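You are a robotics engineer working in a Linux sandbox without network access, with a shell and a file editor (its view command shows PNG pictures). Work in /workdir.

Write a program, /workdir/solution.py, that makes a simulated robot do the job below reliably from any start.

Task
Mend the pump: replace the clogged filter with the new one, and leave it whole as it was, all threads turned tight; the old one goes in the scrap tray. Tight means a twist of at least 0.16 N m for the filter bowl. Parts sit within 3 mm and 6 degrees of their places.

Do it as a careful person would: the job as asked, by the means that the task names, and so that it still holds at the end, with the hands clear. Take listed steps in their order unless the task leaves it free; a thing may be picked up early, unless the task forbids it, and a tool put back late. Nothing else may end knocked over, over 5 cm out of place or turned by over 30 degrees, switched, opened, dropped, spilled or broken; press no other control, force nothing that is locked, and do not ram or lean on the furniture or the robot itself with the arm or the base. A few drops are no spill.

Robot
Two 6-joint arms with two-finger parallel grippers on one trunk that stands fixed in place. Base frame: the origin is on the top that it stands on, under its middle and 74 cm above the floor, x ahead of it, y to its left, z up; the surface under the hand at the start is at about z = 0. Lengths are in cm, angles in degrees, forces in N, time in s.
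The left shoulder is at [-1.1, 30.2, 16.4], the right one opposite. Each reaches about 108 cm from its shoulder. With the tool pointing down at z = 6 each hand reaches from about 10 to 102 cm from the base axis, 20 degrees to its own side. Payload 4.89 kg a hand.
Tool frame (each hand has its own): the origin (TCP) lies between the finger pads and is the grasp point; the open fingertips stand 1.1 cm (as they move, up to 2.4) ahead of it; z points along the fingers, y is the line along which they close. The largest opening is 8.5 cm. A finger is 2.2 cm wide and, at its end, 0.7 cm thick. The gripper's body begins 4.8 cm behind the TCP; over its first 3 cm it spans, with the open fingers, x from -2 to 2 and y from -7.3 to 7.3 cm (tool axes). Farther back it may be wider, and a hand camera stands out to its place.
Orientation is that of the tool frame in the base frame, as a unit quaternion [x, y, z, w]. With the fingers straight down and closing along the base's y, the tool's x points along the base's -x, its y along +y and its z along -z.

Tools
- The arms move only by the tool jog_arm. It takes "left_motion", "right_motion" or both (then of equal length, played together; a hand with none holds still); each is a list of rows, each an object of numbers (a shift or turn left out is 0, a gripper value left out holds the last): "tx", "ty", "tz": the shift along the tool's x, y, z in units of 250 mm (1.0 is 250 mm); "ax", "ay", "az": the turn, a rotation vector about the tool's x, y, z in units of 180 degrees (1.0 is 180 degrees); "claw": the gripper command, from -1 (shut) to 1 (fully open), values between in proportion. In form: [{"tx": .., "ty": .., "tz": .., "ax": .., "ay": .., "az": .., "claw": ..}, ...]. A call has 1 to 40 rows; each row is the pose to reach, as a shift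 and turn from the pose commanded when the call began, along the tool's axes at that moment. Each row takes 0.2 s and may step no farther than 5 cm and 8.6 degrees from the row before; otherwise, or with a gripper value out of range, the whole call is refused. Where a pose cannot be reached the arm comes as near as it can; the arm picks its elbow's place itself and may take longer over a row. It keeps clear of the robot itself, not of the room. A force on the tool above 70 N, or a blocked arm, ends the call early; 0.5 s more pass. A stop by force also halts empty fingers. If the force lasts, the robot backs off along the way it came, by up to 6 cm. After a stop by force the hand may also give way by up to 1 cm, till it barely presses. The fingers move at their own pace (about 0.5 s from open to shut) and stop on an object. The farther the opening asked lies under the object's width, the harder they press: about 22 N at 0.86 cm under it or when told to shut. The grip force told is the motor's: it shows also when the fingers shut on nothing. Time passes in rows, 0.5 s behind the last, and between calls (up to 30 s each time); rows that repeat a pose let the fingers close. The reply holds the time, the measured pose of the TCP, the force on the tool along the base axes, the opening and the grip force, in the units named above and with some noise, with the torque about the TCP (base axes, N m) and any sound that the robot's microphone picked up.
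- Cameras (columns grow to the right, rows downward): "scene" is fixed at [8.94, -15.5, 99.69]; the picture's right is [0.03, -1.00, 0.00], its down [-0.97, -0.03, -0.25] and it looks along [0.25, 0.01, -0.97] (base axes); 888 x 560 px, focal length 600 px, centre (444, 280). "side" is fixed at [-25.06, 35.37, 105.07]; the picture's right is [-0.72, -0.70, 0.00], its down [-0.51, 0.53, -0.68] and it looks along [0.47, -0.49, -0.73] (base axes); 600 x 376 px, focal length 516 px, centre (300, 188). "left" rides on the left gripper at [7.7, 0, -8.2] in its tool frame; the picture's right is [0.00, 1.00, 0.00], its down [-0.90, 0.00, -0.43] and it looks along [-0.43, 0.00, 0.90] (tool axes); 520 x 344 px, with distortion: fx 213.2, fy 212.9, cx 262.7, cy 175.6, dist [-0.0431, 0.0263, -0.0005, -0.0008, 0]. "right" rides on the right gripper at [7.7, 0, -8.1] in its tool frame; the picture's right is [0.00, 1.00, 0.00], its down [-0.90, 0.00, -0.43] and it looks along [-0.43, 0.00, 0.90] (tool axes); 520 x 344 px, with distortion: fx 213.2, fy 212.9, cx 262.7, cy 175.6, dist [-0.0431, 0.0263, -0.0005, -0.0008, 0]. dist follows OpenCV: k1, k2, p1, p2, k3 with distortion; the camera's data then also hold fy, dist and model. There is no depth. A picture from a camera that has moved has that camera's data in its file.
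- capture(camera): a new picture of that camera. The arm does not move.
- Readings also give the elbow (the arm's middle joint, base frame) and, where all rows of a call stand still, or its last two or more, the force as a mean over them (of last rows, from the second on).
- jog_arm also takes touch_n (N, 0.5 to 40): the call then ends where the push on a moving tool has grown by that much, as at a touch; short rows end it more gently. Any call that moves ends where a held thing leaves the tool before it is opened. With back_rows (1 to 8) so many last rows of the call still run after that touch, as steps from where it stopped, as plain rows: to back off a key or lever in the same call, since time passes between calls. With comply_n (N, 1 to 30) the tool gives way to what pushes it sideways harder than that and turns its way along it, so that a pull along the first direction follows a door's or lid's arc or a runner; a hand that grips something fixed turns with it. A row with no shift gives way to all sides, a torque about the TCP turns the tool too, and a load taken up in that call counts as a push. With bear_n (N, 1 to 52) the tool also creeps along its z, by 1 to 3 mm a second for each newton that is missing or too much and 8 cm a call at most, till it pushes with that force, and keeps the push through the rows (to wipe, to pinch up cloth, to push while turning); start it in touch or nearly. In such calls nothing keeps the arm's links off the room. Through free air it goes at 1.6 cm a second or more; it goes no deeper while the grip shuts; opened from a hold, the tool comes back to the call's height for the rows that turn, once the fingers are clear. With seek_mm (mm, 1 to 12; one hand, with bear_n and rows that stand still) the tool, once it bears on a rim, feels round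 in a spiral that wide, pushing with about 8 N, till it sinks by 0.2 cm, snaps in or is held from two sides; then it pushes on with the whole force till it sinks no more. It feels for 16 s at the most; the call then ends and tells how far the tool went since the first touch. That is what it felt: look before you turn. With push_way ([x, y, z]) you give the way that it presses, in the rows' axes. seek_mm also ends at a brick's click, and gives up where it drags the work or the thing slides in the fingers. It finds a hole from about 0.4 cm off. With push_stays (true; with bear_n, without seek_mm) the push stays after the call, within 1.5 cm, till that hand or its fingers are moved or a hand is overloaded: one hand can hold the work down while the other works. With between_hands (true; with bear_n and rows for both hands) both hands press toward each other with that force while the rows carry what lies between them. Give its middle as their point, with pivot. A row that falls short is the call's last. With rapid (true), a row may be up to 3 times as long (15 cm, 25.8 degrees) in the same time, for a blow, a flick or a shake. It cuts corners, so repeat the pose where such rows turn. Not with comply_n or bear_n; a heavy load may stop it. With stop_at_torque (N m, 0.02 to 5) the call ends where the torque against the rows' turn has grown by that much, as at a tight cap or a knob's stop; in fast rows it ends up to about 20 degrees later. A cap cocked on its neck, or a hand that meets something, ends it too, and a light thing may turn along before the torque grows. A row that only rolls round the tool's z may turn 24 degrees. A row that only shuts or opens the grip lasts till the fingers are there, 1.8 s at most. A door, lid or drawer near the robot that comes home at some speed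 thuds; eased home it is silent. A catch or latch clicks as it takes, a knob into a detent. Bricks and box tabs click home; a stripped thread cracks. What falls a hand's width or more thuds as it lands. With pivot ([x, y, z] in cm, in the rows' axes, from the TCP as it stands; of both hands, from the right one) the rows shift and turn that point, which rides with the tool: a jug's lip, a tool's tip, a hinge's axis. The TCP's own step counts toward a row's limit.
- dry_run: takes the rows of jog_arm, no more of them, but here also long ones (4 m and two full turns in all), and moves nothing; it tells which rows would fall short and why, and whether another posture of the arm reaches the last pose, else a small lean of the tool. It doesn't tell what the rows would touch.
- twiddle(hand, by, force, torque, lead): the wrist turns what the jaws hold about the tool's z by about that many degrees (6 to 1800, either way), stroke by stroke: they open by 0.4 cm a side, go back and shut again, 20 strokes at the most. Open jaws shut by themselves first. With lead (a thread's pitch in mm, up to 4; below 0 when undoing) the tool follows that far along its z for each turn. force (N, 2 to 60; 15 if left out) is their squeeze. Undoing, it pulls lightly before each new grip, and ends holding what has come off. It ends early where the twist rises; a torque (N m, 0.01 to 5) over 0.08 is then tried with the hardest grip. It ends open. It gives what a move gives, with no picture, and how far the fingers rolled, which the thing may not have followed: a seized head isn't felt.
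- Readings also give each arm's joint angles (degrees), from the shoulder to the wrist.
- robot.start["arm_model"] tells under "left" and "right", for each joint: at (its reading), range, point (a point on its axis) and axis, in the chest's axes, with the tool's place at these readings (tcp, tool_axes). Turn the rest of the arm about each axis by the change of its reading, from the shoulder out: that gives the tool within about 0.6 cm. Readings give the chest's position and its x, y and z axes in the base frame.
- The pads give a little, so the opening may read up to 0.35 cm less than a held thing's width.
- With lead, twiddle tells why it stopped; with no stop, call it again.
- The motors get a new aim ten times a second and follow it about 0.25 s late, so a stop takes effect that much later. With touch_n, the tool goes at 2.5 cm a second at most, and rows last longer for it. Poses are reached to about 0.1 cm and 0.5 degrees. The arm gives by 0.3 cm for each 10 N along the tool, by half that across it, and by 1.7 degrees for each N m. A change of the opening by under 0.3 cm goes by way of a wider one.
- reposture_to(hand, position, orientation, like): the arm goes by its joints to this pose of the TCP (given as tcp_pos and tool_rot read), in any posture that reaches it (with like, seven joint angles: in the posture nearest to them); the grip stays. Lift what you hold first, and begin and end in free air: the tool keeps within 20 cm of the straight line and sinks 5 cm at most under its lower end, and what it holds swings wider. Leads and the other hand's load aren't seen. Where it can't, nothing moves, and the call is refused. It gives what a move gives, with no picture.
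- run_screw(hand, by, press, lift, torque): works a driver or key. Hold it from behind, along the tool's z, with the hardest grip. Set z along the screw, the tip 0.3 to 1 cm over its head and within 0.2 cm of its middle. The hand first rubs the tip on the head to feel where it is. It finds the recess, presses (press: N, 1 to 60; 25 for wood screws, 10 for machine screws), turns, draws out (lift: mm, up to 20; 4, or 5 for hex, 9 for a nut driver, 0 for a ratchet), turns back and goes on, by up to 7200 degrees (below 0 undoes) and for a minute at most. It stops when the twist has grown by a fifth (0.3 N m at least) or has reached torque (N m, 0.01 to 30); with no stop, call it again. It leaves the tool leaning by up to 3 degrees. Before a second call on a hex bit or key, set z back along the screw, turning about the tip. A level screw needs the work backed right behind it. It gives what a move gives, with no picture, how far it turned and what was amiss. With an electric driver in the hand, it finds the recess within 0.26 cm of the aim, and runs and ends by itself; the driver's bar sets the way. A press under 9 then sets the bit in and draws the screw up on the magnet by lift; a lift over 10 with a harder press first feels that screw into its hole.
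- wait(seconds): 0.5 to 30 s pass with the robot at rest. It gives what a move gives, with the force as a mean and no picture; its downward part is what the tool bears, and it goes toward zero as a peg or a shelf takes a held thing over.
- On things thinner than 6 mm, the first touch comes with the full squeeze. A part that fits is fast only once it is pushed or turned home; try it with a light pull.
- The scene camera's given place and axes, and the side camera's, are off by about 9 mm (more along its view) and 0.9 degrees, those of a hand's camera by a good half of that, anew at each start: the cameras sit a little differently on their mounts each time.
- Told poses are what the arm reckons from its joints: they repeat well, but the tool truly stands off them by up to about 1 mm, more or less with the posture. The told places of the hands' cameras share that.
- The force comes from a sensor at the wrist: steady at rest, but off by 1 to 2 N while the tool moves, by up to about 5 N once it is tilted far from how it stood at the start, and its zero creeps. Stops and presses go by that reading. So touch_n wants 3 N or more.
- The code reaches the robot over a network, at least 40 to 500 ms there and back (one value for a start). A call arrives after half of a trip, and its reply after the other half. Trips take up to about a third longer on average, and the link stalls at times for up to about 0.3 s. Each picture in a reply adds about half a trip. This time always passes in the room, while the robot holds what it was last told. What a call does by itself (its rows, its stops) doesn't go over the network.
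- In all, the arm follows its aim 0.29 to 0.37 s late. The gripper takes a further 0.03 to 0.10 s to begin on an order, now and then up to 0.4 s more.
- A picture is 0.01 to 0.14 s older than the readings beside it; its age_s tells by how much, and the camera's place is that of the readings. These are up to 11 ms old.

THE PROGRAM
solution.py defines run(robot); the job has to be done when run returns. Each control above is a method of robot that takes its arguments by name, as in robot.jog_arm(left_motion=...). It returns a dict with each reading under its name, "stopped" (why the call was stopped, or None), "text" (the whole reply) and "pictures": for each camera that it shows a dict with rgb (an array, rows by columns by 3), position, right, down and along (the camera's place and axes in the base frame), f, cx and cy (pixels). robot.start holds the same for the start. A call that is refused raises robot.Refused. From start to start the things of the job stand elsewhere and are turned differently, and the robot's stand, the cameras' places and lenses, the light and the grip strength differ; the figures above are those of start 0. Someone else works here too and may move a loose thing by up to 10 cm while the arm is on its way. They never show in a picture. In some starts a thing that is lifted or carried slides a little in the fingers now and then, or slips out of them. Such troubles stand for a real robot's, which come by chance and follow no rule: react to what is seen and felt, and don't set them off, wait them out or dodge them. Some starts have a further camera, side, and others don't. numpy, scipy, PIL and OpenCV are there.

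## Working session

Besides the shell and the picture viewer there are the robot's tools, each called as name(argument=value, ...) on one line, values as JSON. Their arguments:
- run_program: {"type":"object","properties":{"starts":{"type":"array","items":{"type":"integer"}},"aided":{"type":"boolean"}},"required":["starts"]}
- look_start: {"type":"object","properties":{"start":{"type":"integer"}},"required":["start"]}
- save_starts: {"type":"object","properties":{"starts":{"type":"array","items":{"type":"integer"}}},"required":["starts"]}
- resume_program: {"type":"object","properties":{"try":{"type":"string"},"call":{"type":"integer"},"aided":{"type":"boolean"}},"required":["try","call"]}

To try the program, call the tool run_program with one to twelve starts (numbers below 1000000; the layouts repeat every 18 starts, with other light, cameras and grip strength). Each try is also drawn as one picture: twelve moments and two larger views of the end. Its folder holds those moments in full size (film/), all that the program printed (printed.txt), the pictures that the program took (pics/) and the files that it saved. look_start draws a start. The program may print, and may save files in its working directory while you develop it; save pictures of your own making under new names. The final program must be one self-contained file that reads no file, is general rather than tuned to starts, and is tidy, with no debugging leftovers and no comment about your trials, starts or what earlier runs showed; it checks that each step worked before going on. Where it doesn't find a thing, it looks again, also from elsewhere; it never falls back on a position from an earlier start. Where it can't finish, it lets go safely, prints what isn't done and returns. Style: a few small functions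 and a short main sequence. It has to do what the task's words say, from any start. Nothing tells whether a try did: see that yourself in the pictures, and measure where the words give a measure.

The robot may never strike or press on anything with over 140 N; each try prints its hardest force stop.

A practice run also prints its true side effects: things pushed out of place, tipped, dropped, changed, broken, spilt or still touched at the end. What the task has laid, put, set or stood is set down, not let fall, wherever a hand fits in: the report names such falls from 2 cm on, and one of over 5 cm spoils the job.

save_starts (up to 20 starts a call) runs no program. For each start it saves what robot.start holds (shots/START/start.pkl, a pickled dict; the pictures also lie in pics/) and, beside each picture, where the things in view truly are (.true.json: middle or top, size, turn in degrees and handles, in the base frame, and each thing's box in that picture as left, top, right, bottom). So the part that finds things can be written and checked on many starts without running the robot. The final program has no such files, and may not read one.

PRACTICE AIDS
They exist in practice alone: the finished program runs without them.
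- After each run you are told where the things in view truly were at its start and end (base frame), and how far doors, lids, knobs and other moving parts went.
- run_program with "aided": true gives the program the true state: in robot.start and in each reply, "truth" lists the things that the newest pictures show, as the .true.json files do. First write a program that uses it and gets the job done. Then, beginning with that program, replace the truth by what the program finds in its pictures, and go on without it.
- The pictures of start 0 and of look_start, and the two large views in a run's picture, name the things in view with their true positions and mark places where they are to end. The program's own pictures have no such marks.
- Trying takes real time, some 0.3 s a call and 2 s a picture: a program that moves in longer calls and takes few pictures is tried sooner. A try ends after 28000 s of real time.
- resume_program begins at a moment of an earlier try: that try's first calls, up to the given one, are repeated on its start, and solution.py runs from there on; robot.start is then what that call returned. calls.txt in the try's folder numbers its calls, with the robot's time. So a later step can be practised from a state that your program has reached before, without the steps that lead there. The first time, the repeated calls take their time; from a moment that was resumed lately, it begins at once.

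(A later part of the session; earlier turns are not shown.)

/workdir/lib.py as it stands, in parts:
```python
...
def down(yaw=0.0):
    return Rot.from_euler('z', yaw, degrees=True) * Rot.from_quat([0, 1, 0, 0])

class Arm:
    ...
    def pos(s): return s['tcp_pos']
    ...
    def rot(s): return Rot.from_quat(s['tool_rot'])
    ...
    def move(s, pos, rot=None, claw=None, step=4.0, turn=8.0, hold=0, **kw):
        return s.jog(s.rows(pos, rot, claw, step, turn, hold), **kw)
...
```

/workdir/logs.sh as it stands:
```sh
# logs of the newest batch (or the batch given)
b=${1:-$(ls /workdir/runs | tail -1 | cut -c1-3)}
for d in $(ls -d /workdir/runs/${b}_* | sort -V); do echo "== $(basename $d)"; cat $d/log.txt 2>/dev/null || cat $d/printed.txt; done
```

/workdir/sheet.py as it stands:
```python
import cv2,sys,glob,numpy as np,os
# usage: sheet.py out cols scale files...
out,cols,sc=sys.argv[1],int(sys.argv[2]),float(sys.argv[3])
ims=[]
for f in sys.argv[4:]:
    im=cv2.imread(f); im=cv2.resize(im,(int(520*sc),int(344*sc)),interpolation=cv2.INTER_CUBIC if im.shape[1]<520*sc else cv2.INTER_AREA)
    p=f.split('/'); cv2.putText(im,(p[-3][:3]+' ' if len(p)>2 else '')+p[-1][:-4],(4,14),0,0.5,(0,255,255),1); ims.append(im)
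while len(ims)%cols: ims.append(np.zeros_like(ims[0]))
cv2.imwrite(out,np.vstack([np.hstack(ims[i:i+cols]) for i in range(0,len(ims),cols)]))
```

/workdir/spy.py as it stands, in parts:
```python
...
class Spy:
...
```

```bash
cd /workdir; sh logs.sh | grep -v -E '^(parked|screw|over|in |on |tray)' | cut -c1-220
```

```text
== 008_start1
== 008_start3
   [32 68s] STOP stopped in row 9 (left hand): the held thing left the tool; the commanded pose is now the measured one
   [32 68s] clogged filter: [27.5, -15.9, 9.9]->[28.2, -25.0, 2.2] tilt 0->0 in hand [0.0, -0.0, 1.1]->[9.2, 2.5, 8.0] open 2.76->0.0
LOST at [ 28.92 -34.55  10.14]
== 008_start5
== 008_start6
   [32 68s] clogged filter: [27.4, -16.1, 9.9]->[36.3, -39.1, 8.9] tilt 0->3 in hand [-0.1, -0.1, 1.1]->[-0.1, -0.1, 1.1] open 2.73->2.73
   [37 74s] clogged filter: [36.4, -39.1, 2.7]->[36.4, -39.2, 2.6] tilt 3->0 in hand [-0.1, -0.1, 1.0]->[-0.2, -0.1, 1.1] open 2.73->5.04
   [42 82s] new filter: [18.5, -10.6, 2.2]->[20.7, -5.9, 2.2] tilt 0->0 in hand [0.1, 0.0, 13.8]->[-2.3, 4.6, 7.0] open 5.04->5.04
   [43 84s] new filter: [20.7, -5.9, 2.2]->[20.9, -5.5, 2.2] tilt 0->0 in hand [-2.3, 4.6, 7.0]->[-2.5, 5.0, 13.8] open 5.04->5.04
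   [47 89s] new filter: [20.9, -5.5, 2.2]->[21.0, -5.9, 2.3] tilt 0->1 in hand [-0.1, 0.4, 1.1]->[-0.2, -0.0, 1.0] open 5.04->2.73
   [52 97s] new filter: [27.5, -16.0, 7.6]->[27.5, -16.0, 6.1] tilt 1->0 in hand [-0.1, -0.0, 1.0]->[-0.0, 0.0, 2.5] open 2.73->5.01
   [58 108s] filter bowl: [29.9, -2.0, 3.2]->[29.9, -2.0, 12.0] tilt 0->0 in hand [0.1, 0.0, 1.3]->[0.1, 0.0, 2.0] open 4.8->4.8
== 008_start7
== 008_start8
== 008_start9
== 008_start10
   [52 95s] filter bowl: [29.9, -2.2, 3.2]->[29.8, 4.3, 3.2] tilt 0->0 in hand [-0.0, -0.0, 12.8]->[-6.3, 1.3, 7.0] open 7.57->7.57
== 008_start11
== 008_start12
== 008_start14
   [56 101s] filter bowl: [30.0, 14.1, 12.7]->[27.7, -16.0, 12.2] tilt 0->0 in hand [-0.1, 0.0, 1.3]->[-0.0, 0.0, 1.7] open 4.79->4.79
== 008_start15
   [32 62s] clogged filter: [27.5, -16.0, 9.8]->[37.2, -40.9, 8.7] tilt 0->7 in hand [0.0, -0.0, 1.2]->[0.1, 0.1, 1.2] open 2.77->2.74
   [37 68s] clogged filter: [37.2, -41.0, 2.8]->[37.4, -41.4, 2.6] tilt 7->0 in hand [0.1, 0.0, 1.1]->[-0.3, 0.1, 1.4] open 2.74->5.04
   [55 97s] filter bowl: [30.2, 14.0, 3.2]->[30.1, 14.1, 12.1] tilt 0->0 in hand [0.1, -0.1, 1.4]->[0.0, -0.0, 1.9] open 4.79->4.79
```

```bash
cd /workdir; cp solution.py aided_v0.py; cat > solution.py <<'E'
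import sys, os
sys.path.insert(0, '/workdir')
from lib import *
def one(L, pos, rot):
    d = L.rot.inv().apply(np.array(pos, float) - L.pos); w = (L.rot.inv() * rot).as_rotvec(degrees=True)
    return dict(zip(('tx', 'ty', 'tz', 'ax', 'ay', 'az'), map(float, np.r_[d / 25, w / 180])))
def run(robot):
    sys.stdout = open('log.txt', 'w', buffering=1)
    L = Arm(robot, 'left'); R = Arm(robot, 'right')
    L.move([32, 6, 28], down(-60))
    R.move([*R.pos[:2], 48])
    for k, (h, r, z) in enumerate(((30, 28, 70), (50, 22, 72))):
        a = np.radians(h); p = [6 + r * np.cos(a) - 13.3 * np.sin(a), -42 + r * np.sin(a) + 13.3 * np.cos(a), z]
        R.move(p, down(h)); print('park', np.round(p), R.pos, R['joint angles'], R.last['stopped'])
        robot.capture(camera='side')
        if k == 0:
            for p in ([27, -16, 8], [8, -38, 3], [40, -60, 3]):
                rep = robot.dry_run(left_motion=[one(L, [*p[:2], 14], down(-60)), one(L, p, down(-60))]); print({a: b for a, b in rep.items() if a not in ('truth', 'pictures')})
E
```

```text
(no output)
```

run_program(starts=[3])

```text
start 3: the program ran to its end; ended at 12 s after 9 calls; force stops 0; side effects: none; picture: runs/009_start3/film.png
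truly, at the start (base frame, cm): new filter middle [19.2, -23.0, 2.2], turned -71.0 degrees; filter bowl middle [27.5, -16.0, 6.2], turned -90.0 degrees; clogged filter middle [27.5, -16.0, 6.1], turned -90.0 degrees; pump scrap top [29.2, -36.0, 0.4], turned -77.0 degrees; leaflet middle [64.9, -8.7, 13.3], turned -93.0 degrees; spanner middle [6.5, -60.0, 0.4], turned -99.0 degrees; safety goggles middle [64.5, -66.0, 3.7], turned -100.0 degrees; scrap tray middle [29.2, -36.0, 1.6], turned -77.0 degrees
truly, at the end (base frame, cm): new filter middle [19.2, -23.0, 2.2], turned -71.0 degrees; filter bowl middle [27.5, -16.0, 6.2], turned -90.0 degrees; clogged filter middle [27.5, -16.0, 6.1], turned -90.0 degrees; pump scrap top [29.2, -36.0, 0.4], turned -77.0 degrees; bolt middle [10.5, 4.0, 0.9], turned -98.0 degrees; leaflet middle [64.9, -8.7, 13.3], turned -93.0 degrees
```

```bash
cd /workdir; sh logs.sh; d=$(ls -d runs/* | tail -1); python3 sheet.py my/a.png 3 1.2 $(ls $d/pics/*side.png | tail -2) $d/film/11*.png
```

```text
== 009_start3
park [ 24. -16.  70.] [ 23.53 -16.67  70.2 ] [29.3  1.5  0.  23.6 25.1 89.8 -0.9] None
{'stopped': None, 'text': 'every row is in reach', 'every row is in reach': ''}
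{'stopped': None, 'text': 'left hand would fall short: row 1, 2 (row 1: the arm would meet the other arm; short by 13.3 cm and 0.0 degrees; no clear posture reaches the last pose from here)', 'left hand would fall short': 'row 1, 2 (row 1: the arm would meet the other arm; short by 13.3 cm and 0.0 degrees; no clear posture reaches the last pose from here)'}
{'stopped': None, 'text': 'left hand would fall short: row 1, 2 (row 1: joint 3 at its end (1 is at the shoulder); short by 19.6 cm and 0.0 degrees; no clear posture reaches the last pose from here)', 'left hand would fall short': 'row 1, 2 (row 1: joint 3 at its end (1 is at the shoulder); short by 19.6 cm and 0.0 degrees; no clear posture reaches the last pose from here)'}
park [ 10. -17.  72.] [  9.97 -16.62  72.04] [49.8 -0.1  0.  17.9 17.9 90.1 -0.2] None
```

View /workdir/my/a.png

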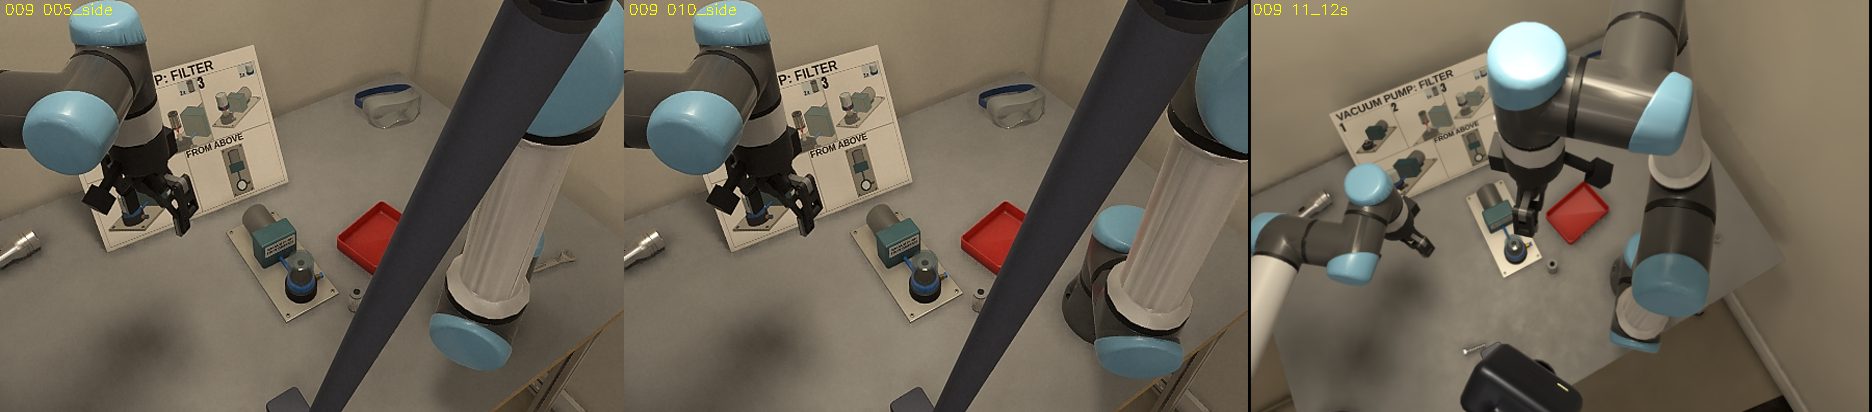

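```bash
cd /workdir; python3 - <<'E'
s=open('solution.py').read()
i=s.index("    for k, (h, r, z)")
s=s[:i]+'''    R.move([10, -17, 72], down(0))
    def ok(p, yaw):
        t = robot.dry_run(left_motion=[one(L, [*p[:2], 16], down((yaw - 60) / 2)), one(L, [*p[:2], 12], down(yaw)), one(L, p, down(yaw))])['text']
        return 'o' if 'every' in t else ('A' if 'other arm' in t else 'j' if 'joint' in t else 'x')
    yaws = (-225, -180, -135, -90, -45, 0, 45, 90)
    print(yaws)
    for x in (24, 20, 16, 12, 8):
        print(x, ' '.join(f'{y}:' + ''.join(ok([x, y, 3.3], w) for w in yaws) for y in (14, 4, -6, -14, -22, -28, -34, -40)))
    print(robot.dry_run(left_motion=[one(L, [8, 4, 3], down(0))])['text'])
    print(robot.dry_run(left_motion=[one(L, [12, -14, 3], down(0))])['text'])
'''
open('solution.py','w').write(s)
E
```

```text
(no output)
```

run_program(starts=[3], aided=true)

```text
start 3: the program ran to its end; ended at 67 s after 325 calls; force stops 0; side effects: none; picture: runs/010_start3/film.png
truly, at the start (base frame, cm): new filter middle [19.2, -23.0, 2.2], turned -71.0 degrees; filter bowl middle [27.5, -16.0, 6.2], turned -90.0 degrees; clogged filter middle [27.5, -16.0, 6.1], turned -90.0 degrees; pump scrap top [29.2, -36.0, 0.4], turned -77.0 degrees; leaflet middle [64.9, -8.7, 13.3], turned -93.0 degrees; spanner middle [6.5, -60.0, 0.4], turned -99.0 degrees; safety goggles middle [64.5, -66.0, 3.7], turned -100.0 degrees; scrap tray middle [29.2, -36.0, 1.6], turned -77.0 degrees
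truly, at the end (base frame, cm): new filter middle [19.2, -23.0, 2.2], turned -71.0 degrees; filter bowl middle [27.5, -16.0, 6.2], turned -90.0 degrees; clogged filter middle [27.5, -16.0, 6.1], turned -90.0 degrees; pump scrap top [29.2, -36.0, 0.4], turned -77.0 degrees; bolt middle [10.5, 4.0, 0.9], turned -98.0 degrees; leaflet middle [64.9, -8.7, 13.3], turned -93.0 degrees
```

```bash
cd /workdir; sh logs.sh
```

```text
== 010_start3
(-225, -180, -135, -90, -45, 0, 45, 90)
24 14:jooooooo 4:jooooooo -6:oooooooo -14:AAAAAAAA -22:AAAAAAAA -28:AAAAAAAA -34:AAAAAAAA -40:AAAAAAAA
20 14:jooooooo 4:oooooooo -6:oooooooo -14:AAAAAAAA -22:AAAAAAAA -28:AAAAAAAA -34:AAAAAAAA -40:AAAAAAAA
16 14:jooooooo 4:oooooooo -6:oooooooo -14:AAAAAAAA -22:AAAAAAAA -28:AAAAAAAA -34:AAAAAAAA -40:AAAAAAAA
12 14:oooooooo 4:oooooooo -6:oooooooo -14:AAAAAAAA -22:AAAAAAAA -28:AAAAAAAA -34:AAAAAAAA -40:AAAAAAAA
8 14:oooooooo 4:xooxxoxx -6:ooxoxoxo -14:AAAAAAAA -22:AAAAAAAA -28:AAAAAAAA -34:AAAAAAAA -40:AAAAAAAA
every row is in reach
every row is in reach
```

```bash
cd /workdir; sed -i 's/    R.move(\[10, -17, 72\], down(0))/    R.move([34, -30, 66], down(0)); R.move([10, -17, 72], down(0)); print(R.pos, R["joint angles"])/' solution.py
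```

```text
(no output)
```

run_program(starts=[3], aided=true)

```text
start 3: the program ran to its end; ended at 70 s after 326 calls; force stops 0; side effects: none; picture: runs/011_start3/film.png
truly, at the start (base frame, cm): new filter middle [19.2, -23.0, 2.2], turned -71.0 degrees; filter bowl middle [27.5, -16.0, 6.2], turned -90.0 degrees; clogged filter middle [27.5, -16.0, 6.1], turned -90.0 degrees; pump scrap top [29.2, -36.0, 0.4], turned -77.0 degrees; leaflet middle [64.9, -8.7, 13.3], turned -93.0 degrees; spanner middle [6.5, -60.0, 0.4], turned -99.0 degrees; safety goggles middle [64.5, -66.0, 3.7], turned -100.0 degrees; scrap tray middle [29.2, -36.0, 1.6], turned -77.0 degrees
truly, at the end (base frame, cm): new filter middle [19.2, -23.0, 2.2], turned -71.0 degrees; filter bowl middle [27.5, -16.0, 6.2], turned -90.0 degrees; clogged filter middle [27.5, -16.0, 6.1], turned -90.0 degrees; pump scrap top [29.2, -36.0, 0.4], turned -77.0 degrees; bolt middle [10.5, 4.0, 0.9], turned -98.0 degrees; leaflet middle [64.9, -8.7, 13.3], turned -93.0 degrees
```

```bash
cd /workdir; sh logs.sh
```

```text
== 011_start3
[  9.94 -17.18  72.16] [48.6 -0.7  0.  18.  17.5 89.9 48.7]
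(-225, -180, -135, -90, -45, 0, 45, 90)
24 14:jooooooo 4:jooooooo -6:oooooooo -14:oooooooo -22:oooooooo -28:oooooooo -34:oooooooo -40:oooooooo
20 14:jooooooo 4:oooooooo -6:oooooooo -14:oooooooo -22:oooooooo -28:oooooooo -34:xooxxAAx -40:xoAAxAAA
16 14:jooooooo 4:oooooooo -6:oooooooo -14:oooooooo -22:oooooooo -28:xoooxoAo -34:AAAAAAAA -40:AAAAAAAA
12 14:oooooooo 4:oooooooo -6:oooooooo -14:oooooooo -22:oooooooo -28:AAooAAAA -34:AAAAAAAA -40:AAAAAAAA
8 14:oooooooo 4:xooxxoxx -6:ooxoxoxo -14:oooooooo -22:ooooooAA -28:AAAAAAAA -34:AAAAAAAA -40:AAAAAAAA
every row is in reach
every row is in reach
```

```bash
cd /workdir; cat > lib2.py <<'E'
import numpy as np, pickle
from scipy.spatial.transform import Rotation as Rot
def attitude(yaw, pitch=0.0):
    return Rot.from_euler('ZY', [yaw, 180 + pitch], degrees=True)
class Arm:
    def __init__(s, robot, side):
        s.robot, s.side, s.state = robot, side, robot.start
        s.yaw = s.pitch = 0.0
    def read(s, k): return np.array(s.state[f'{s.side}_{k}'], float)
    @property
    def pos(s): return s.read('tcp_pos')
    def jog(s, rows, **kw):
        s.state = s.robot.jog_arm(**{s.side + '_motion': rows}, **kw); return s.state['stopped']
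    def go(s, pos, yaw=None, pitch=None, step=3.5, hold=1, **kw):
        a = np.r_[s.pos, s.yaw, s.pitch]
        b = np.r_[pos, s.yaw if yaw is None else yaw, s.pitch if pitch is None else pitch]
        n = int(np.ceil(max(np.linalg.norm((b - a)[:3]) / step, np.linalg.norm((b - a)[3:]) / 7.5, 1)))
        way = list(np.linspace(a, b, n + 1)[1:]) + [b] * hold
        for i in range(0, len(way), 40):
            back = Rot.from_quat(s.read('tool_rot')).inv()
            rows = [dict(zip(('tx', 'ty', 'tz', 'ax', 'ay', 'az'), np.r_[back.apply(p[:3] - s.pos) / 25, (back * attitude(*p[3:])).as_rotvec() / np.pi].tolist())) for p in way[i:i + 40]]
            if s.jog(rows, **kw): break
        s.yaw, s.pitch = b[3:]
        return s.state['stopped']
    def roll(s, deg, lead=0.3, step=20, hold=0, **kw):
        n = int(np.ceil(abs(deg) / step)); s.yaw -= deg
        return s.jog([{'az': deg * k / n / 180, 'tz': lead * deg / 360 * k / n / 25} for k in list(range(1, n + 1)) + [n] * hold], **kw)
    def grip(s, w):
        return s.jog([{'claw': float(np.clip(w / 4.25 - 1, -1, 1))}])
E
cat > solution.py <<'E'
import sys, os
sys.path.insert(0, '/workdir')
from lib2 import *
from spy import Spy
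def run(robot):
    sys.stdout = open('log.txt', 'w', buffering=1)
    robot = Spy(robot); T = robot.T; shots = []
    rng = np.random.default_rng(int(abs(robot.start['right_tcp_pos'][0] * 100)))
    L = Arm(robot, 'left'); R = Arm(robot, 'right')
    at = lambda n: np.array(T[n]['centre'])
    def cap(tag):
        p = robot.capture(camera='left')['pictures']['left']
        shots.append(dict(tag=tag, pic=p, truth=dict(T), pos=L.pos, yaw=L.yaw, pitch=L.pitch, rot=L.read('tool_rot')))
        pickle.dump(shots, open('shots.pkl', 'wb'))
    L.go([*L.pos[:2] - [3, 0], 34]); L.go([30, 8, 30])
    R.go([*R.pos[:2], 48]); R.go([34, -30, 66]); R.go([10, -17, 72]); print('park', R.pos)
    L.go([26, -12, 30]); cap('over')
    P = at('filter bowl')[:2]
    L.go([*P, 13.5], 30); cap('collar'); L.go([*P, 13.5], -150); cap('collar')
    L.go([*P, 7.5], -200)
    for s in range(3):
        L.grip(0); L.roll(-280)
        if s < 2: L.grip(6.5); L.roll(280, 0)
    spots = [np.array([x, y]) for x in (32, 40, 24) for y in (0, 8, 16)]
    S = [s for s in spots if np.linalg.norm(s - at('new filter')[:2]) > 12][0]
    L.go([*P, 14]); L.go([*S, 14]); cap('hold bowl'); L.go([*S, 5.5]); L.go([*S, 3.5], step=0.2, touch_n=4); L.grip(8.5)
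    L.go([*S, 10.5]); cap('bowl'); L.go([*S, 14]); L.go([*P, 14], 30); cap('old'); L.go([*P, 14], -150); cap('old')
    def lay(name, z, dest, yaw):
        for i in range(3):
            c = at(name); L.go([*L.pos[:2], 16]); L.go([*c[:2], 16], yaw, 0); L.go([*c[:2], max(c[2] + 8, 10.1)]); cap('look ' + name)
            if np.linalg.norm(at(name) - c) < 0.2: break
        L.grip(7.5 if 'bowl' in name else 5)
        L.go([*c[:2], 14], yaw, -25); u = attitude(yaw, -25).apply([0, 0, 1]); L.go(c - u * z); L.grip(0)
        L.go([*L.pos[:2], 14.5]); y2 = rng.uniform(-150, -60); L.go([*dest, 12], y2, 60); L.go([*dest, 5]); L.go([*dest, 2], step=0.2, touch_n=4); L.grip(8.5)
        L.go([*L.pos[:2], 14]); L.go([*L.pos[:2], 14], rng.uniform(-200, 90), 0)
        for i in range(2):
            c = at(name); print(name, T[name]); L.go([*c[:2] + rng.uniform(-1, 1, 2), 11], rng.uniform(-200, 90), 0); cap('lying ' + name)
    lay('filter bowl', 1.2, [40, 2], -60)
    lay('clogged filter', 1.5, [33, 12], -90)
    if at('new filter')[1] > -12: lay('new filter', 1.5, [24, -2], -20)
    L.go([*L.pos[:2], 16]); L.go([26, -12, 30], 0); cap('over2'); L.go([30, 2, 26], -60); cap('over3')
E
```

```text
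(no output)
```

run_program(starts=[20,25,27], aided=true)

```text
start 20: the program ran to its end; ended at 223 s after 101 calls; force stops 0; side effects: none; picture: runs/012_start20/film.png
truly, at the start (base frame, cm): new filter middle [24.7, 5.3, 2.2], turned 20.0 degrees; filter bowl middle [27.5, -16.0, 6.2], turned -90.0 degrees; clogged filter middle [27.5, -16.0, 6.1], turned -90.0 degrees; pump scrap top [15.7, -25.7, 0.4], turned -90.0 degrees; leaflet middle [62.5, -23.5, 13.3], turned -91.0 degrees; safety goggles middle [64.5, -66.0, 3.7], turned -100.0 degrees
truly, at the end (base frame, cm): new filter middle [24.5, -0.9, 1.4], turned -28.0 degrees; filter bowl middle [40.1, 2.9, 2.6], turned -7.0 degrees; clogged filter middle [33.8, 12.9, 1.4], turned -41.0 degrees; pump scrap top [15.7, -25.7, 0.4], turned -90.0 degrees; bolt middle [10.5, 4.0, 0.9], turned -98.0 degrees; scrap tray middle [15.7, -25.7, 1.6], turned -90.0 degrees; leaflet middle [62.5, -23.5, 13.3], turned -91.0 degrees

start 25: the program ran to its end; ended at 180 s after 97 calls; force stops 0; side effects: none; picture: runs/012_start25/film.png
truly, at the start (base frame, cm): new filter middle [25.3, 3.4, 2.2], turned 49.0 degrees; filter bowl middle [27.5, -16.0, 6.2], turned -90.0 degrees; clogged filter middle [27.5, -16.0, 6.1], turned -90.0 degrees; pump scrap top [38.9, -35.2, 0.4], turned -78.0 degrees; safety goggles middle [64.5, -66.0, 3.7], turned -100.0 degrees; scrap tray middle [38.9, -35.2, 1.6], turned -78.0 degrees; leaflet middle [63.4, -16.3, 13.3], turned -88.0 degrees; bolt middle [10.5, 4.0, 0.9], turned -98.0 degrees
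truly, at the end (base frame, cm): new filter middle [23.5, -1.0, 1.4], turned 25.0 degrees; filter bowl middle [41.5, 2.0, 2.6], turned -36.0 degrees; clogged filter middle [33.5, 13.1, 1.4], turned 167.0 degrees; pump scrap top [38.9, -35.2, 0.4], turned -78.0 degrees; bolt middle [10.5, 4.0, 0.9], turned -98.0 degrees; leaflet middle [63.4, -16.3, 13.3], turned -88.0 degrees

start 27: the program ran to its end; ended at 189 s after 105 calls; force stops 0; side effects: none; picture: runs/012_start27/film.png
truly, at the start (base frame, cm): new filter middle [19.6, 7.9, 2.2], turned 121.0 degrees; filter bowl middle [27.5, -16.0, 6.2], turned -90.0 degrees; clogged filter middle [27.5, -16.0, 6.1], turned -90.0 degrees; pump scrap top [31.3, -36.5, 0.4], turned -124.0 degrees; scrap tray middle [31.3, -36.5, 1.6], turned -124.0 degrees; leaflet middle [65.1, -11.8, 13.3], turned -91.0 degrees; safety goggles middle [64.5, -66.0, 3.7], turned -100.0 degrees; spanner middle [6.5, -60.0, 0.4], turned -99.0 degrees
truly, at the end (base frame, cm): new filter middle [25.0, 16.1, 2.2], turned 120.0 degrees; filter bowl middle [40.1, 3.2, 2.6], turned -53.0 degrees; clogged filter middle [33.7, 13.1, 1.4], turned 153.0 degrees; pump scrap top [31.3, -36.5, 0.4], turned -124.0 degrees; bolt middle [10.5, 4.0, 0.9], turned -98.0 degrees; leaflet middle [65.1, -11.8, 13.3], turned -91.0 degrees
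```

```bash
cd /workdir; sh logs.sh | grep -E '==|STOP|park|SOUND|Error|name' | cut -c1-200; d=$(ls -d runs/* | tail -1); python3 sheet.py my/a.png 5 0.75 $(ls $d/pics/*left.png | tail -n +2)
```

```text
== 012_start20
park [ 10.07 -17.03  71.98]
filter bowl {'name': 'filter bowl', 'centre': [40.1, 2.9, 2.6], 'size': [5.3, 5.2, 6.3], 'yaw': -7.0, 'tilt': 93, 'foot_top_z': [-0.1, 5.3]}
filter bowl {'name': 'filter bowl', 'centre': [40.1, 2.9, 2.6], 'size': [5.3, 5.2, 6.3], 'yaw': -7.0, 'tilt': 93, 'foot_top_z': [-0.1, 5.3]}
clogged filter {'name': 'clogged filter', 'centre': [33.8, 12.9, 1.4], 'size': [2.8, 2.8, 4.4], 'yaw': -41.0, 'tilt': 90, 'foot_top_z': [0.0, 2.8]}
clogged filter {'name': 'clogged filter', 'centre': [33.8, 12.9, 1.4], 'size': [2.8, 2.8, 4.4], 'yaw': -41.0, 'tilt': 90, 'foot_top_z': [0.0, 2.8]}
new filter {'name': 'new filter', 'centre': [24.5, -0.9, 1.4], 'size': [2.8, 2.8, 4.4], 'yaw': -28.0, 'tilt': 90, 'foot_top_z': [-0.6, 3.4]}
new filter {'name': 'new filter', 'centre': [24.5, -0.9, 1.4], 'size': [2.8, 2.8, 4.4], 'yaw': -28.0, 'tilt': 90, 'foot_top_z': [-0.6, 3.4]}
== 012_start25
park [  9.99 -17.12  72.15]
filter bowl {'name': 'filter bowl', 'centre': [41.5, 2.0, 2.6], 'size': [5.3, 5.2, 6.3], 'yaw': -36.0, 'tilt': 93, 'foot_top_z': [-1.2, 6.3]}
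filter bowl {'name': 'filter bowl', 'centre': [41.5, 2.0, 2.6], 'size': [5.3, 5.2, 6.3], 'yaw': -36.0, 'tilt': 93, 'foot_top_z': [-1.2, 6.3]}
clogged filter {'name': 'clogged filter', 'centre': [33.5, 13.1, 1.4], 'size': [2.8, 2.8, 4.4], 'yaw': 167.0, 'tilt': 90, 'foot_top_z': [-0.1, 3.0]}
clogged filter {'name': 'clogged filter', 'centre': [33.5, 13.1, 1.4], 'size': [2.8, 2.8, 4.4], 'yaw': 167.0, 'tilt': 90, 'foot_top_z': [-0.1, 3.0]}
new filter {'name': 'new filter', 'centre': [23.5, -1.0, 1.4], 'size': [2.8, 2.8, 4.4], 'yaw': 25.0, 'tilt': 90, 'foot_top_z': [-0.4, 3.1]}
new filter {'name': 'new filter', 'centre': [23.5, -1.0, 1.4], 'size': [2.8, 2.8, 4.4], 'yaw': 25.0, 'tilt': 90, 'foot_top_z': [-0.4, 3.1]}
== 012_start27
park [ 10.05 -16.98  72.02]
filter bowl {'name': 'filter bowl', 'centre': [40.1, 3.2, 2.6], 'size': [5.3, 5.2, 6.3], 'yaw': -53.0, 'tilt': 93, 'foot_top_z': [-0.7, 5.8]}
filter bowl {'name': 'filter bowl', 'centre': [40.1, 3.2, 2.6], 'size': [5.3, 5.2, 6.3], 'yaw': -53.0, 'tilt': 93, 'foot_top_z': [-0.7, 5.8]}
clogged filter {'name': 'clogged filter', 'centre': [33.7, 13.1, 1.4], 'size': [2.8, 2.8, 4.4], 'yaw': 153.0, 'tilt': 90, 'foot_top_z': [-0.1, 3.0]}
clogged filter {'name': 'clogged filter', 'centre': [33.7, 13.1, 1.4], 'size': [2.8, 2.8, 4.4], 'yaw': 153.0, 'tilt': 90, 'foot_top_z': [-0.1, 3.0]}
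new filter {'name': 'new filter', 'centre': [25.0, 16.1, 2.2], 'size': [2.8, 2.8, 4.4], 'yaw': 120.0, 'tilt': 0, 'foot_top_z': [0.0, 4.4]}
new filter {'name': 'new filter', 'centre': [25.0, 16.1, 2.2], 'size': [2.8, 2.8, 4.4], 'yaw': 120.0, 'tilt': 0, 'foot_top_z': [0.0, 4.4]}
```

View /workdir/my/a.png

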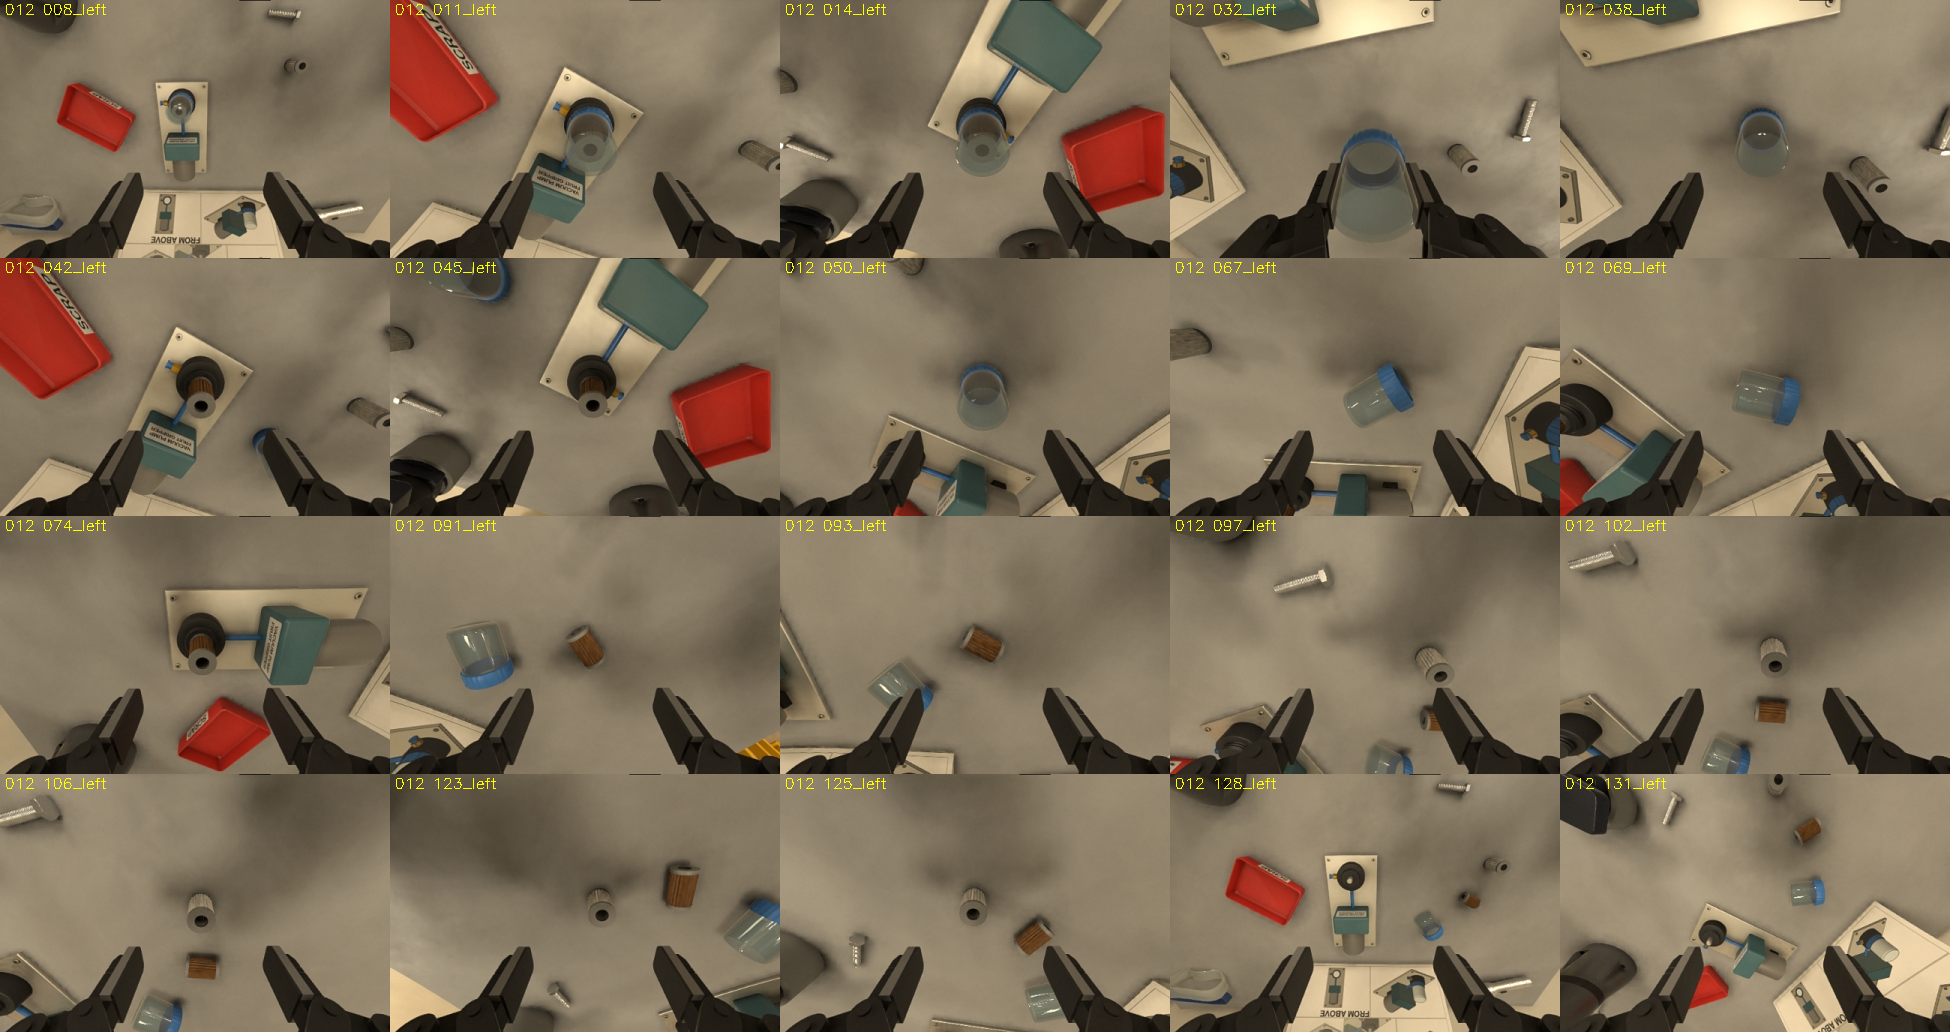

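```bash
cd /workdir; grep -E 'new filter:' runs/012_start27/log.txt | cut -c1-200; grep -E ':.*tilt 0->0' runs/012_start2[05]/log.txt | cut -c1-200; sed -n '78,100p' runs/012_start27/calls.txt | tr '\n' ';'; python3 - <<'E'
import pickle,numpy as np
for s in pickle.load(open('/workdir/runs/012_start27/shots.pkl','rb'))[12:]: print(s['tag'],s['pos'],s['truth']['new filter']['centre'])
E
```

```text
   [76 136s] new filter: [19.6, 7.9, 2.2]->[22.8, 12.8, 2.2] tilt 0->0 in hand [-0.1, -0.1, 13.8]->[-1.3, 5.7, 8.0] open 8.49->8.49
   [77 136s] new filter: [22.8, 12.8, 2.2]->[24.2, 15.0, 2.2] tilt 0->0 in hand [-1.3, 5.7, 8.0]->[-1.8, 8.2, 8.0] open 8.49->8.49
   [78 138s] new filter: [24.2, 15.0, 2.2]->[25.0, 16.1, 2.2] tilt 0->0 in hand [-1.8, 8.2, 8.0]->[-2.2, 9.6, 13.7] open 8.49->8.49
runs/012_start20/log.txt:   [38 90s] filter bowl: [32.0, 16.1, 3.2]->[32.0, 9.8, 3.2] tilt 0->0 in hand [-0.0, -0.1, 12.9]->[-5.4, -3.2, 8.0] open 8.51->8.51
runs/012_start20/log.txt:   [39 90s] filter bowl: [32.0, 9.8, 3.2]->[32.0, 7.3, 3.2] tilt 0->0 in hand [-5.4, -3.2, 8.0]->[-7.5, -4.4, 8.0] open 8.51->8.51
78 137.6 s jog_arm;79 139.2 s jog_arm;80 140.5 s jog_arm;81 140.6 s capture;82 141.9 s jog_arm;83 143.1 s jog_arm;84 144.5 s jog_arm;85 144.6 s capture;86 145.7 s jog_arm;87 147.5 s jog_arm;88 148.6 s jog_arm;89 149.9 s jog_arm;90 151.2 s jog_arm;91 156.4 s jog_arm;92 157.9 s jog_arm;93 161.9 s jog_arm;94 163.5 s jog_arm;95 165.2 s jog_arm;96 172.5 s jog_arm;97 179.0 s jog_arm;98 179.1 s capture;99 181.5 s jog_arm;100 181.5 s capture;lying clogged filter [34.04 12.91 10.94] [19.6, 7.9, 2.2]
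look new filter [19.63  7.93 10.18] [24.2, 15.0, 2.2]
look new filter [24.23 15.03 10.19] [25.0, 16.1, 2.2]
look new filter [25.01 16.15 10.26] [25.0, 16.1, 2.2]
lying new filter [24.03 16.5  10.96] [25.0, 16.1, 2.2]
lying new filter [25.92 15.97 11.01] [25.0, 16.1, 2.2]
over2 [ 26.09 -12.06  29.98] [25.0, 16.1, 2.2]
over3 [30.02  1.98 25.96] [25.0, 16.1, 2.2]
```

```bash
cd /workdir; cat > vis0.py <<'E'
import numpy as np, cv2, pickle, glob
def project(pic, pts):
    d = np.asarray(pts, float) - pic['position']
    z = np.maximum(d @ pic['along'], 1e-3); x = d @ pic['right'] / z; y = d @ pic['down'] / z
    k1, k2, p1, p2, k3 = pic['dist']; r2 = np.minimum(x * x + y * y, 4); g = 1 + r2 * (k1 + r2 * (k2 + r2 * k3))
    return np.stack([pic['cx'] + pic['f'] * (x * g + 2 * p1 * x * y + p2 * (r2 + 2 * x * x)), pic['cy'] + pic['fy'] * (y * g + p1 * (r2 + 2 * y * y) + 2 * p2 * x * y)], -1)
def plan(pic, img, c, half, z, res):
    t = np.arange(-half, half + 1e-6, res); X, Y = np.meshgrid(c[0] + t, c[1] + t)
    return cv2.remap(img, project(pic, np.dstack([X, Y, np.full_like(X, z)])).astype(np.float32), None, cv2.INTER_CUBIC)
def load(pat='runs/01[2-9]*/shots.pkl'):
    out = []
    for f in sorted(glob.glob(pat)):
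        for s in pickle.load(open(f, 'rb')): s['run'] = f.split('/')[1]; out.append(s)
    return out
E
python3 - <<'E'
from vis0 import *
S=load(); ims=[]
for s in S:
    if s['tag'].startswith('lying') or s['tag'] in('over2',):
        n=s['tag'][6:] if s['tag']!='over2' else 'new filter'
        if 'clog' in n: continue
        c=s['truth'][n]['centre']; im=plan(s['pic'],s['pic']['rgb'],c,5,c[2],0.04)[...,::-1].copy(); cv2.circle(im,(125,125),2,(0,255,0),-1); ims.append(im)
for s in S:
    if s['tag'] in ('collar','bowl','over'):
        c=s['truth']['filter bowl']['centre']; im=plan(s['pic'],s['pic']['rgb'],c,5,c[2]-1.8,0.04)[...,::-1].copy(); cv2.circle(im,(125,125),2,(0,255,0),-1); ims.append(im)
while len(ims)%7: ims.append(ims[0]*0)
cv2.imwrite('my/a.png',np.vstack([np.hstack(ims[i:i+7]) for i in range(0,len(ims),7)]))
E
```

```text
(no output)
```

View /workdir/my/a.png

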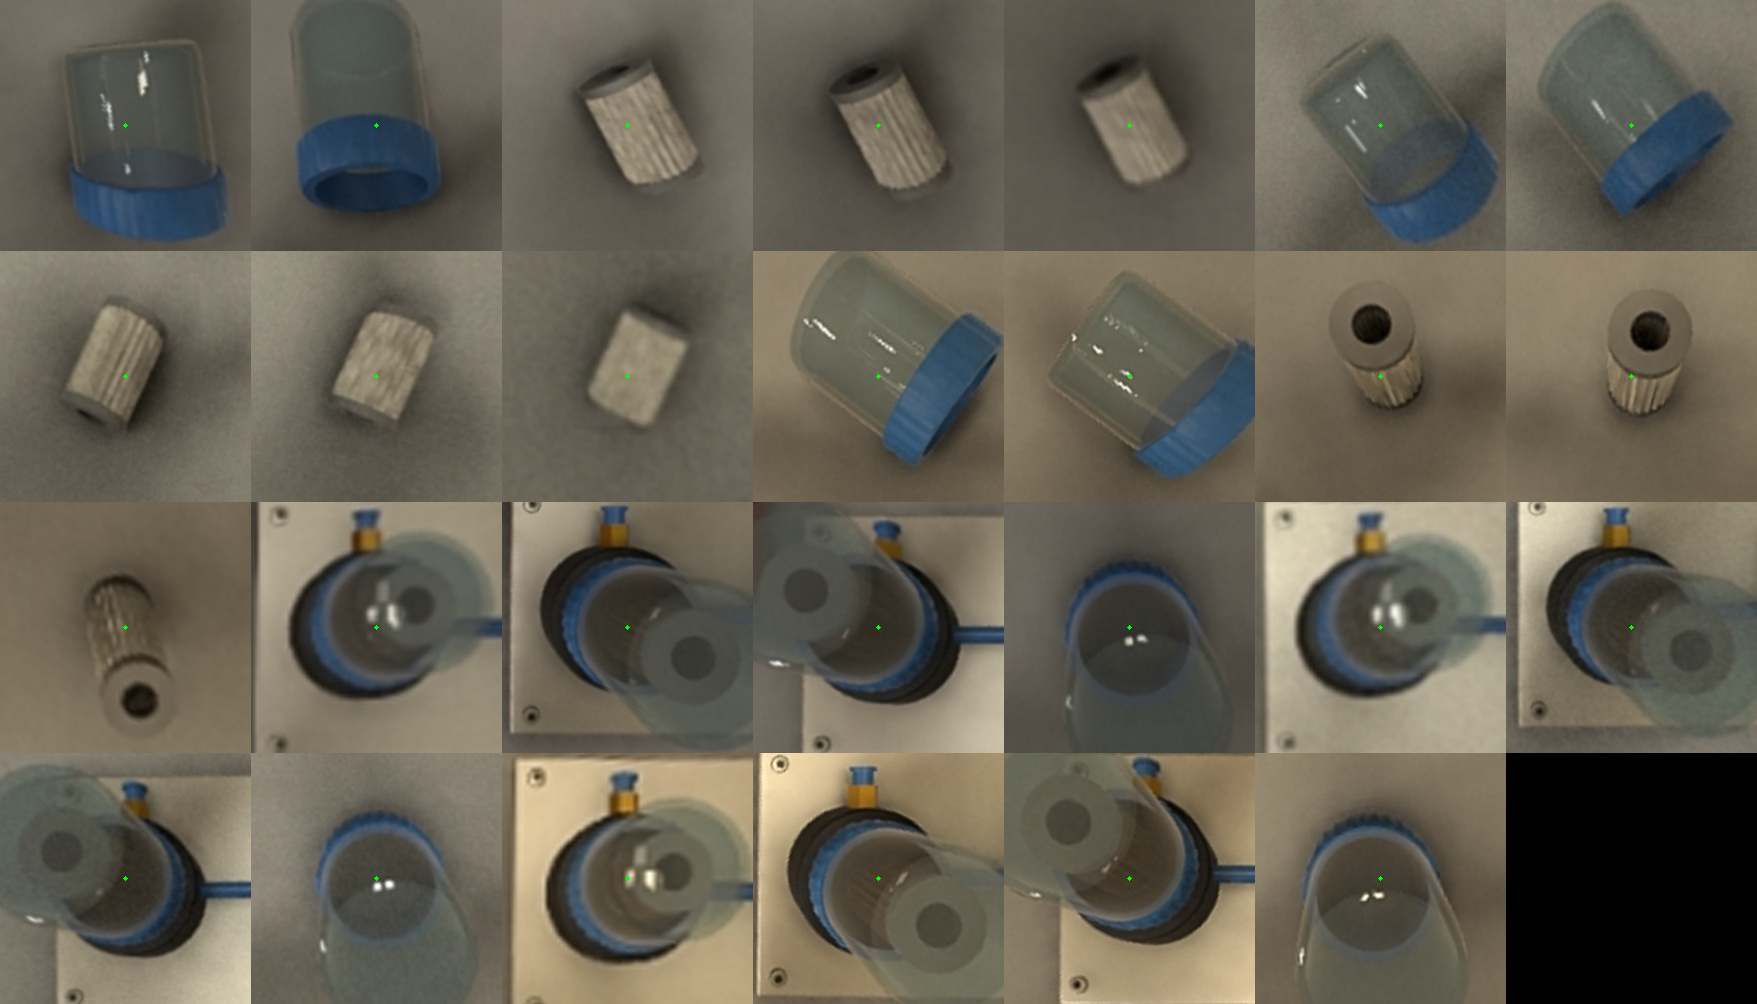

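```bash
cd /workdir; grep -E '^(on|screw)' runs/008_start12/log.txt | cut -c1-170; python3 - <<'E'
from vis0 import *
S=load()
def chan(rgb):
    c = rgb / np.median(rgb[:230], axis=(0, 1)) + 0.15
    return np.dstack([np.log(c.mean(2) / 1.15), np.log(c[..., 2] / c[..., 0])]).astype(np.float32)
# profiles along the view direction in the plan view
np.set_printoptions(linewidth=250, precision=2, suppress=True)
ims=[]
for s in S:
    if s['run'].endswith('25') and s['tag'] in ('collar','bowl','old','look new filter','lying new filter','lying filter bowl','lying clogged filter'):
        n={'collar':'filter bowl','bowl':'filter bowl','old':'clogged filter'}.get(s['tag'],s['tag'].split(' ',1)[-1])
        c=s['truth'][n]['centre']; v=plan(s['pic'],chan(s['pic']['rgb']),c,6,c[2],0.06)
        ims.append(np.vstack([cv2.applyColorMap(np.clip(v[...,k]*100+128,0,255).astype(np.uint8),cv2.COLORMAP_TURBO) for k in (0,1)]))
ims=ims[:1]+ims[2:4]+ims[5:]
bar=cv2.applyColorMap(np.tile(np.linspace(255,0,402)[:,None],(1,30)).astype(np.uint8),cv2.COLORMAP_TURBO)
for v in (-1,-.5,0,.5,1): cv2.putText(bar,str(v),(0,int(201-v*100/255*402)),0,0.35,(0,0,0))
cv2.imwrite('my/a.png',np.hstack(ims[:9]+[bar]))
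E
```

```text
on      114s p[27.48, -15.97, 8.14] y80 F[-1.2, 0.5, -3.5] M0.02 o4.8 stopped in row 8 (left hand): the force on the tool changed by as much  | fil[27.5, -16.0, 6.8] y29 
screw   120s p[27.49, -15.99, 8.02] y160 F[0.5, 1.5, 0.4] M0.05 o4.8   | fil[27.5, -16.0, 6.6] y109 t0
screw   132s p[27.49, -16.01, 7.87] y160 F[0.1, -0.4, 0.4] M0.05 o4.84   | fil[27.5, -16.0, 6.4] y-171 t0
screw   145s p[27.52, -16.0, 7.61] y172 F[-0.2, 1.4, 1.6] M-0.25 o4.92 stopped in row 24 (left hand): the torque grew by the amount asked; th  | fil[27.5, -16.0, 6.2] y-7
```

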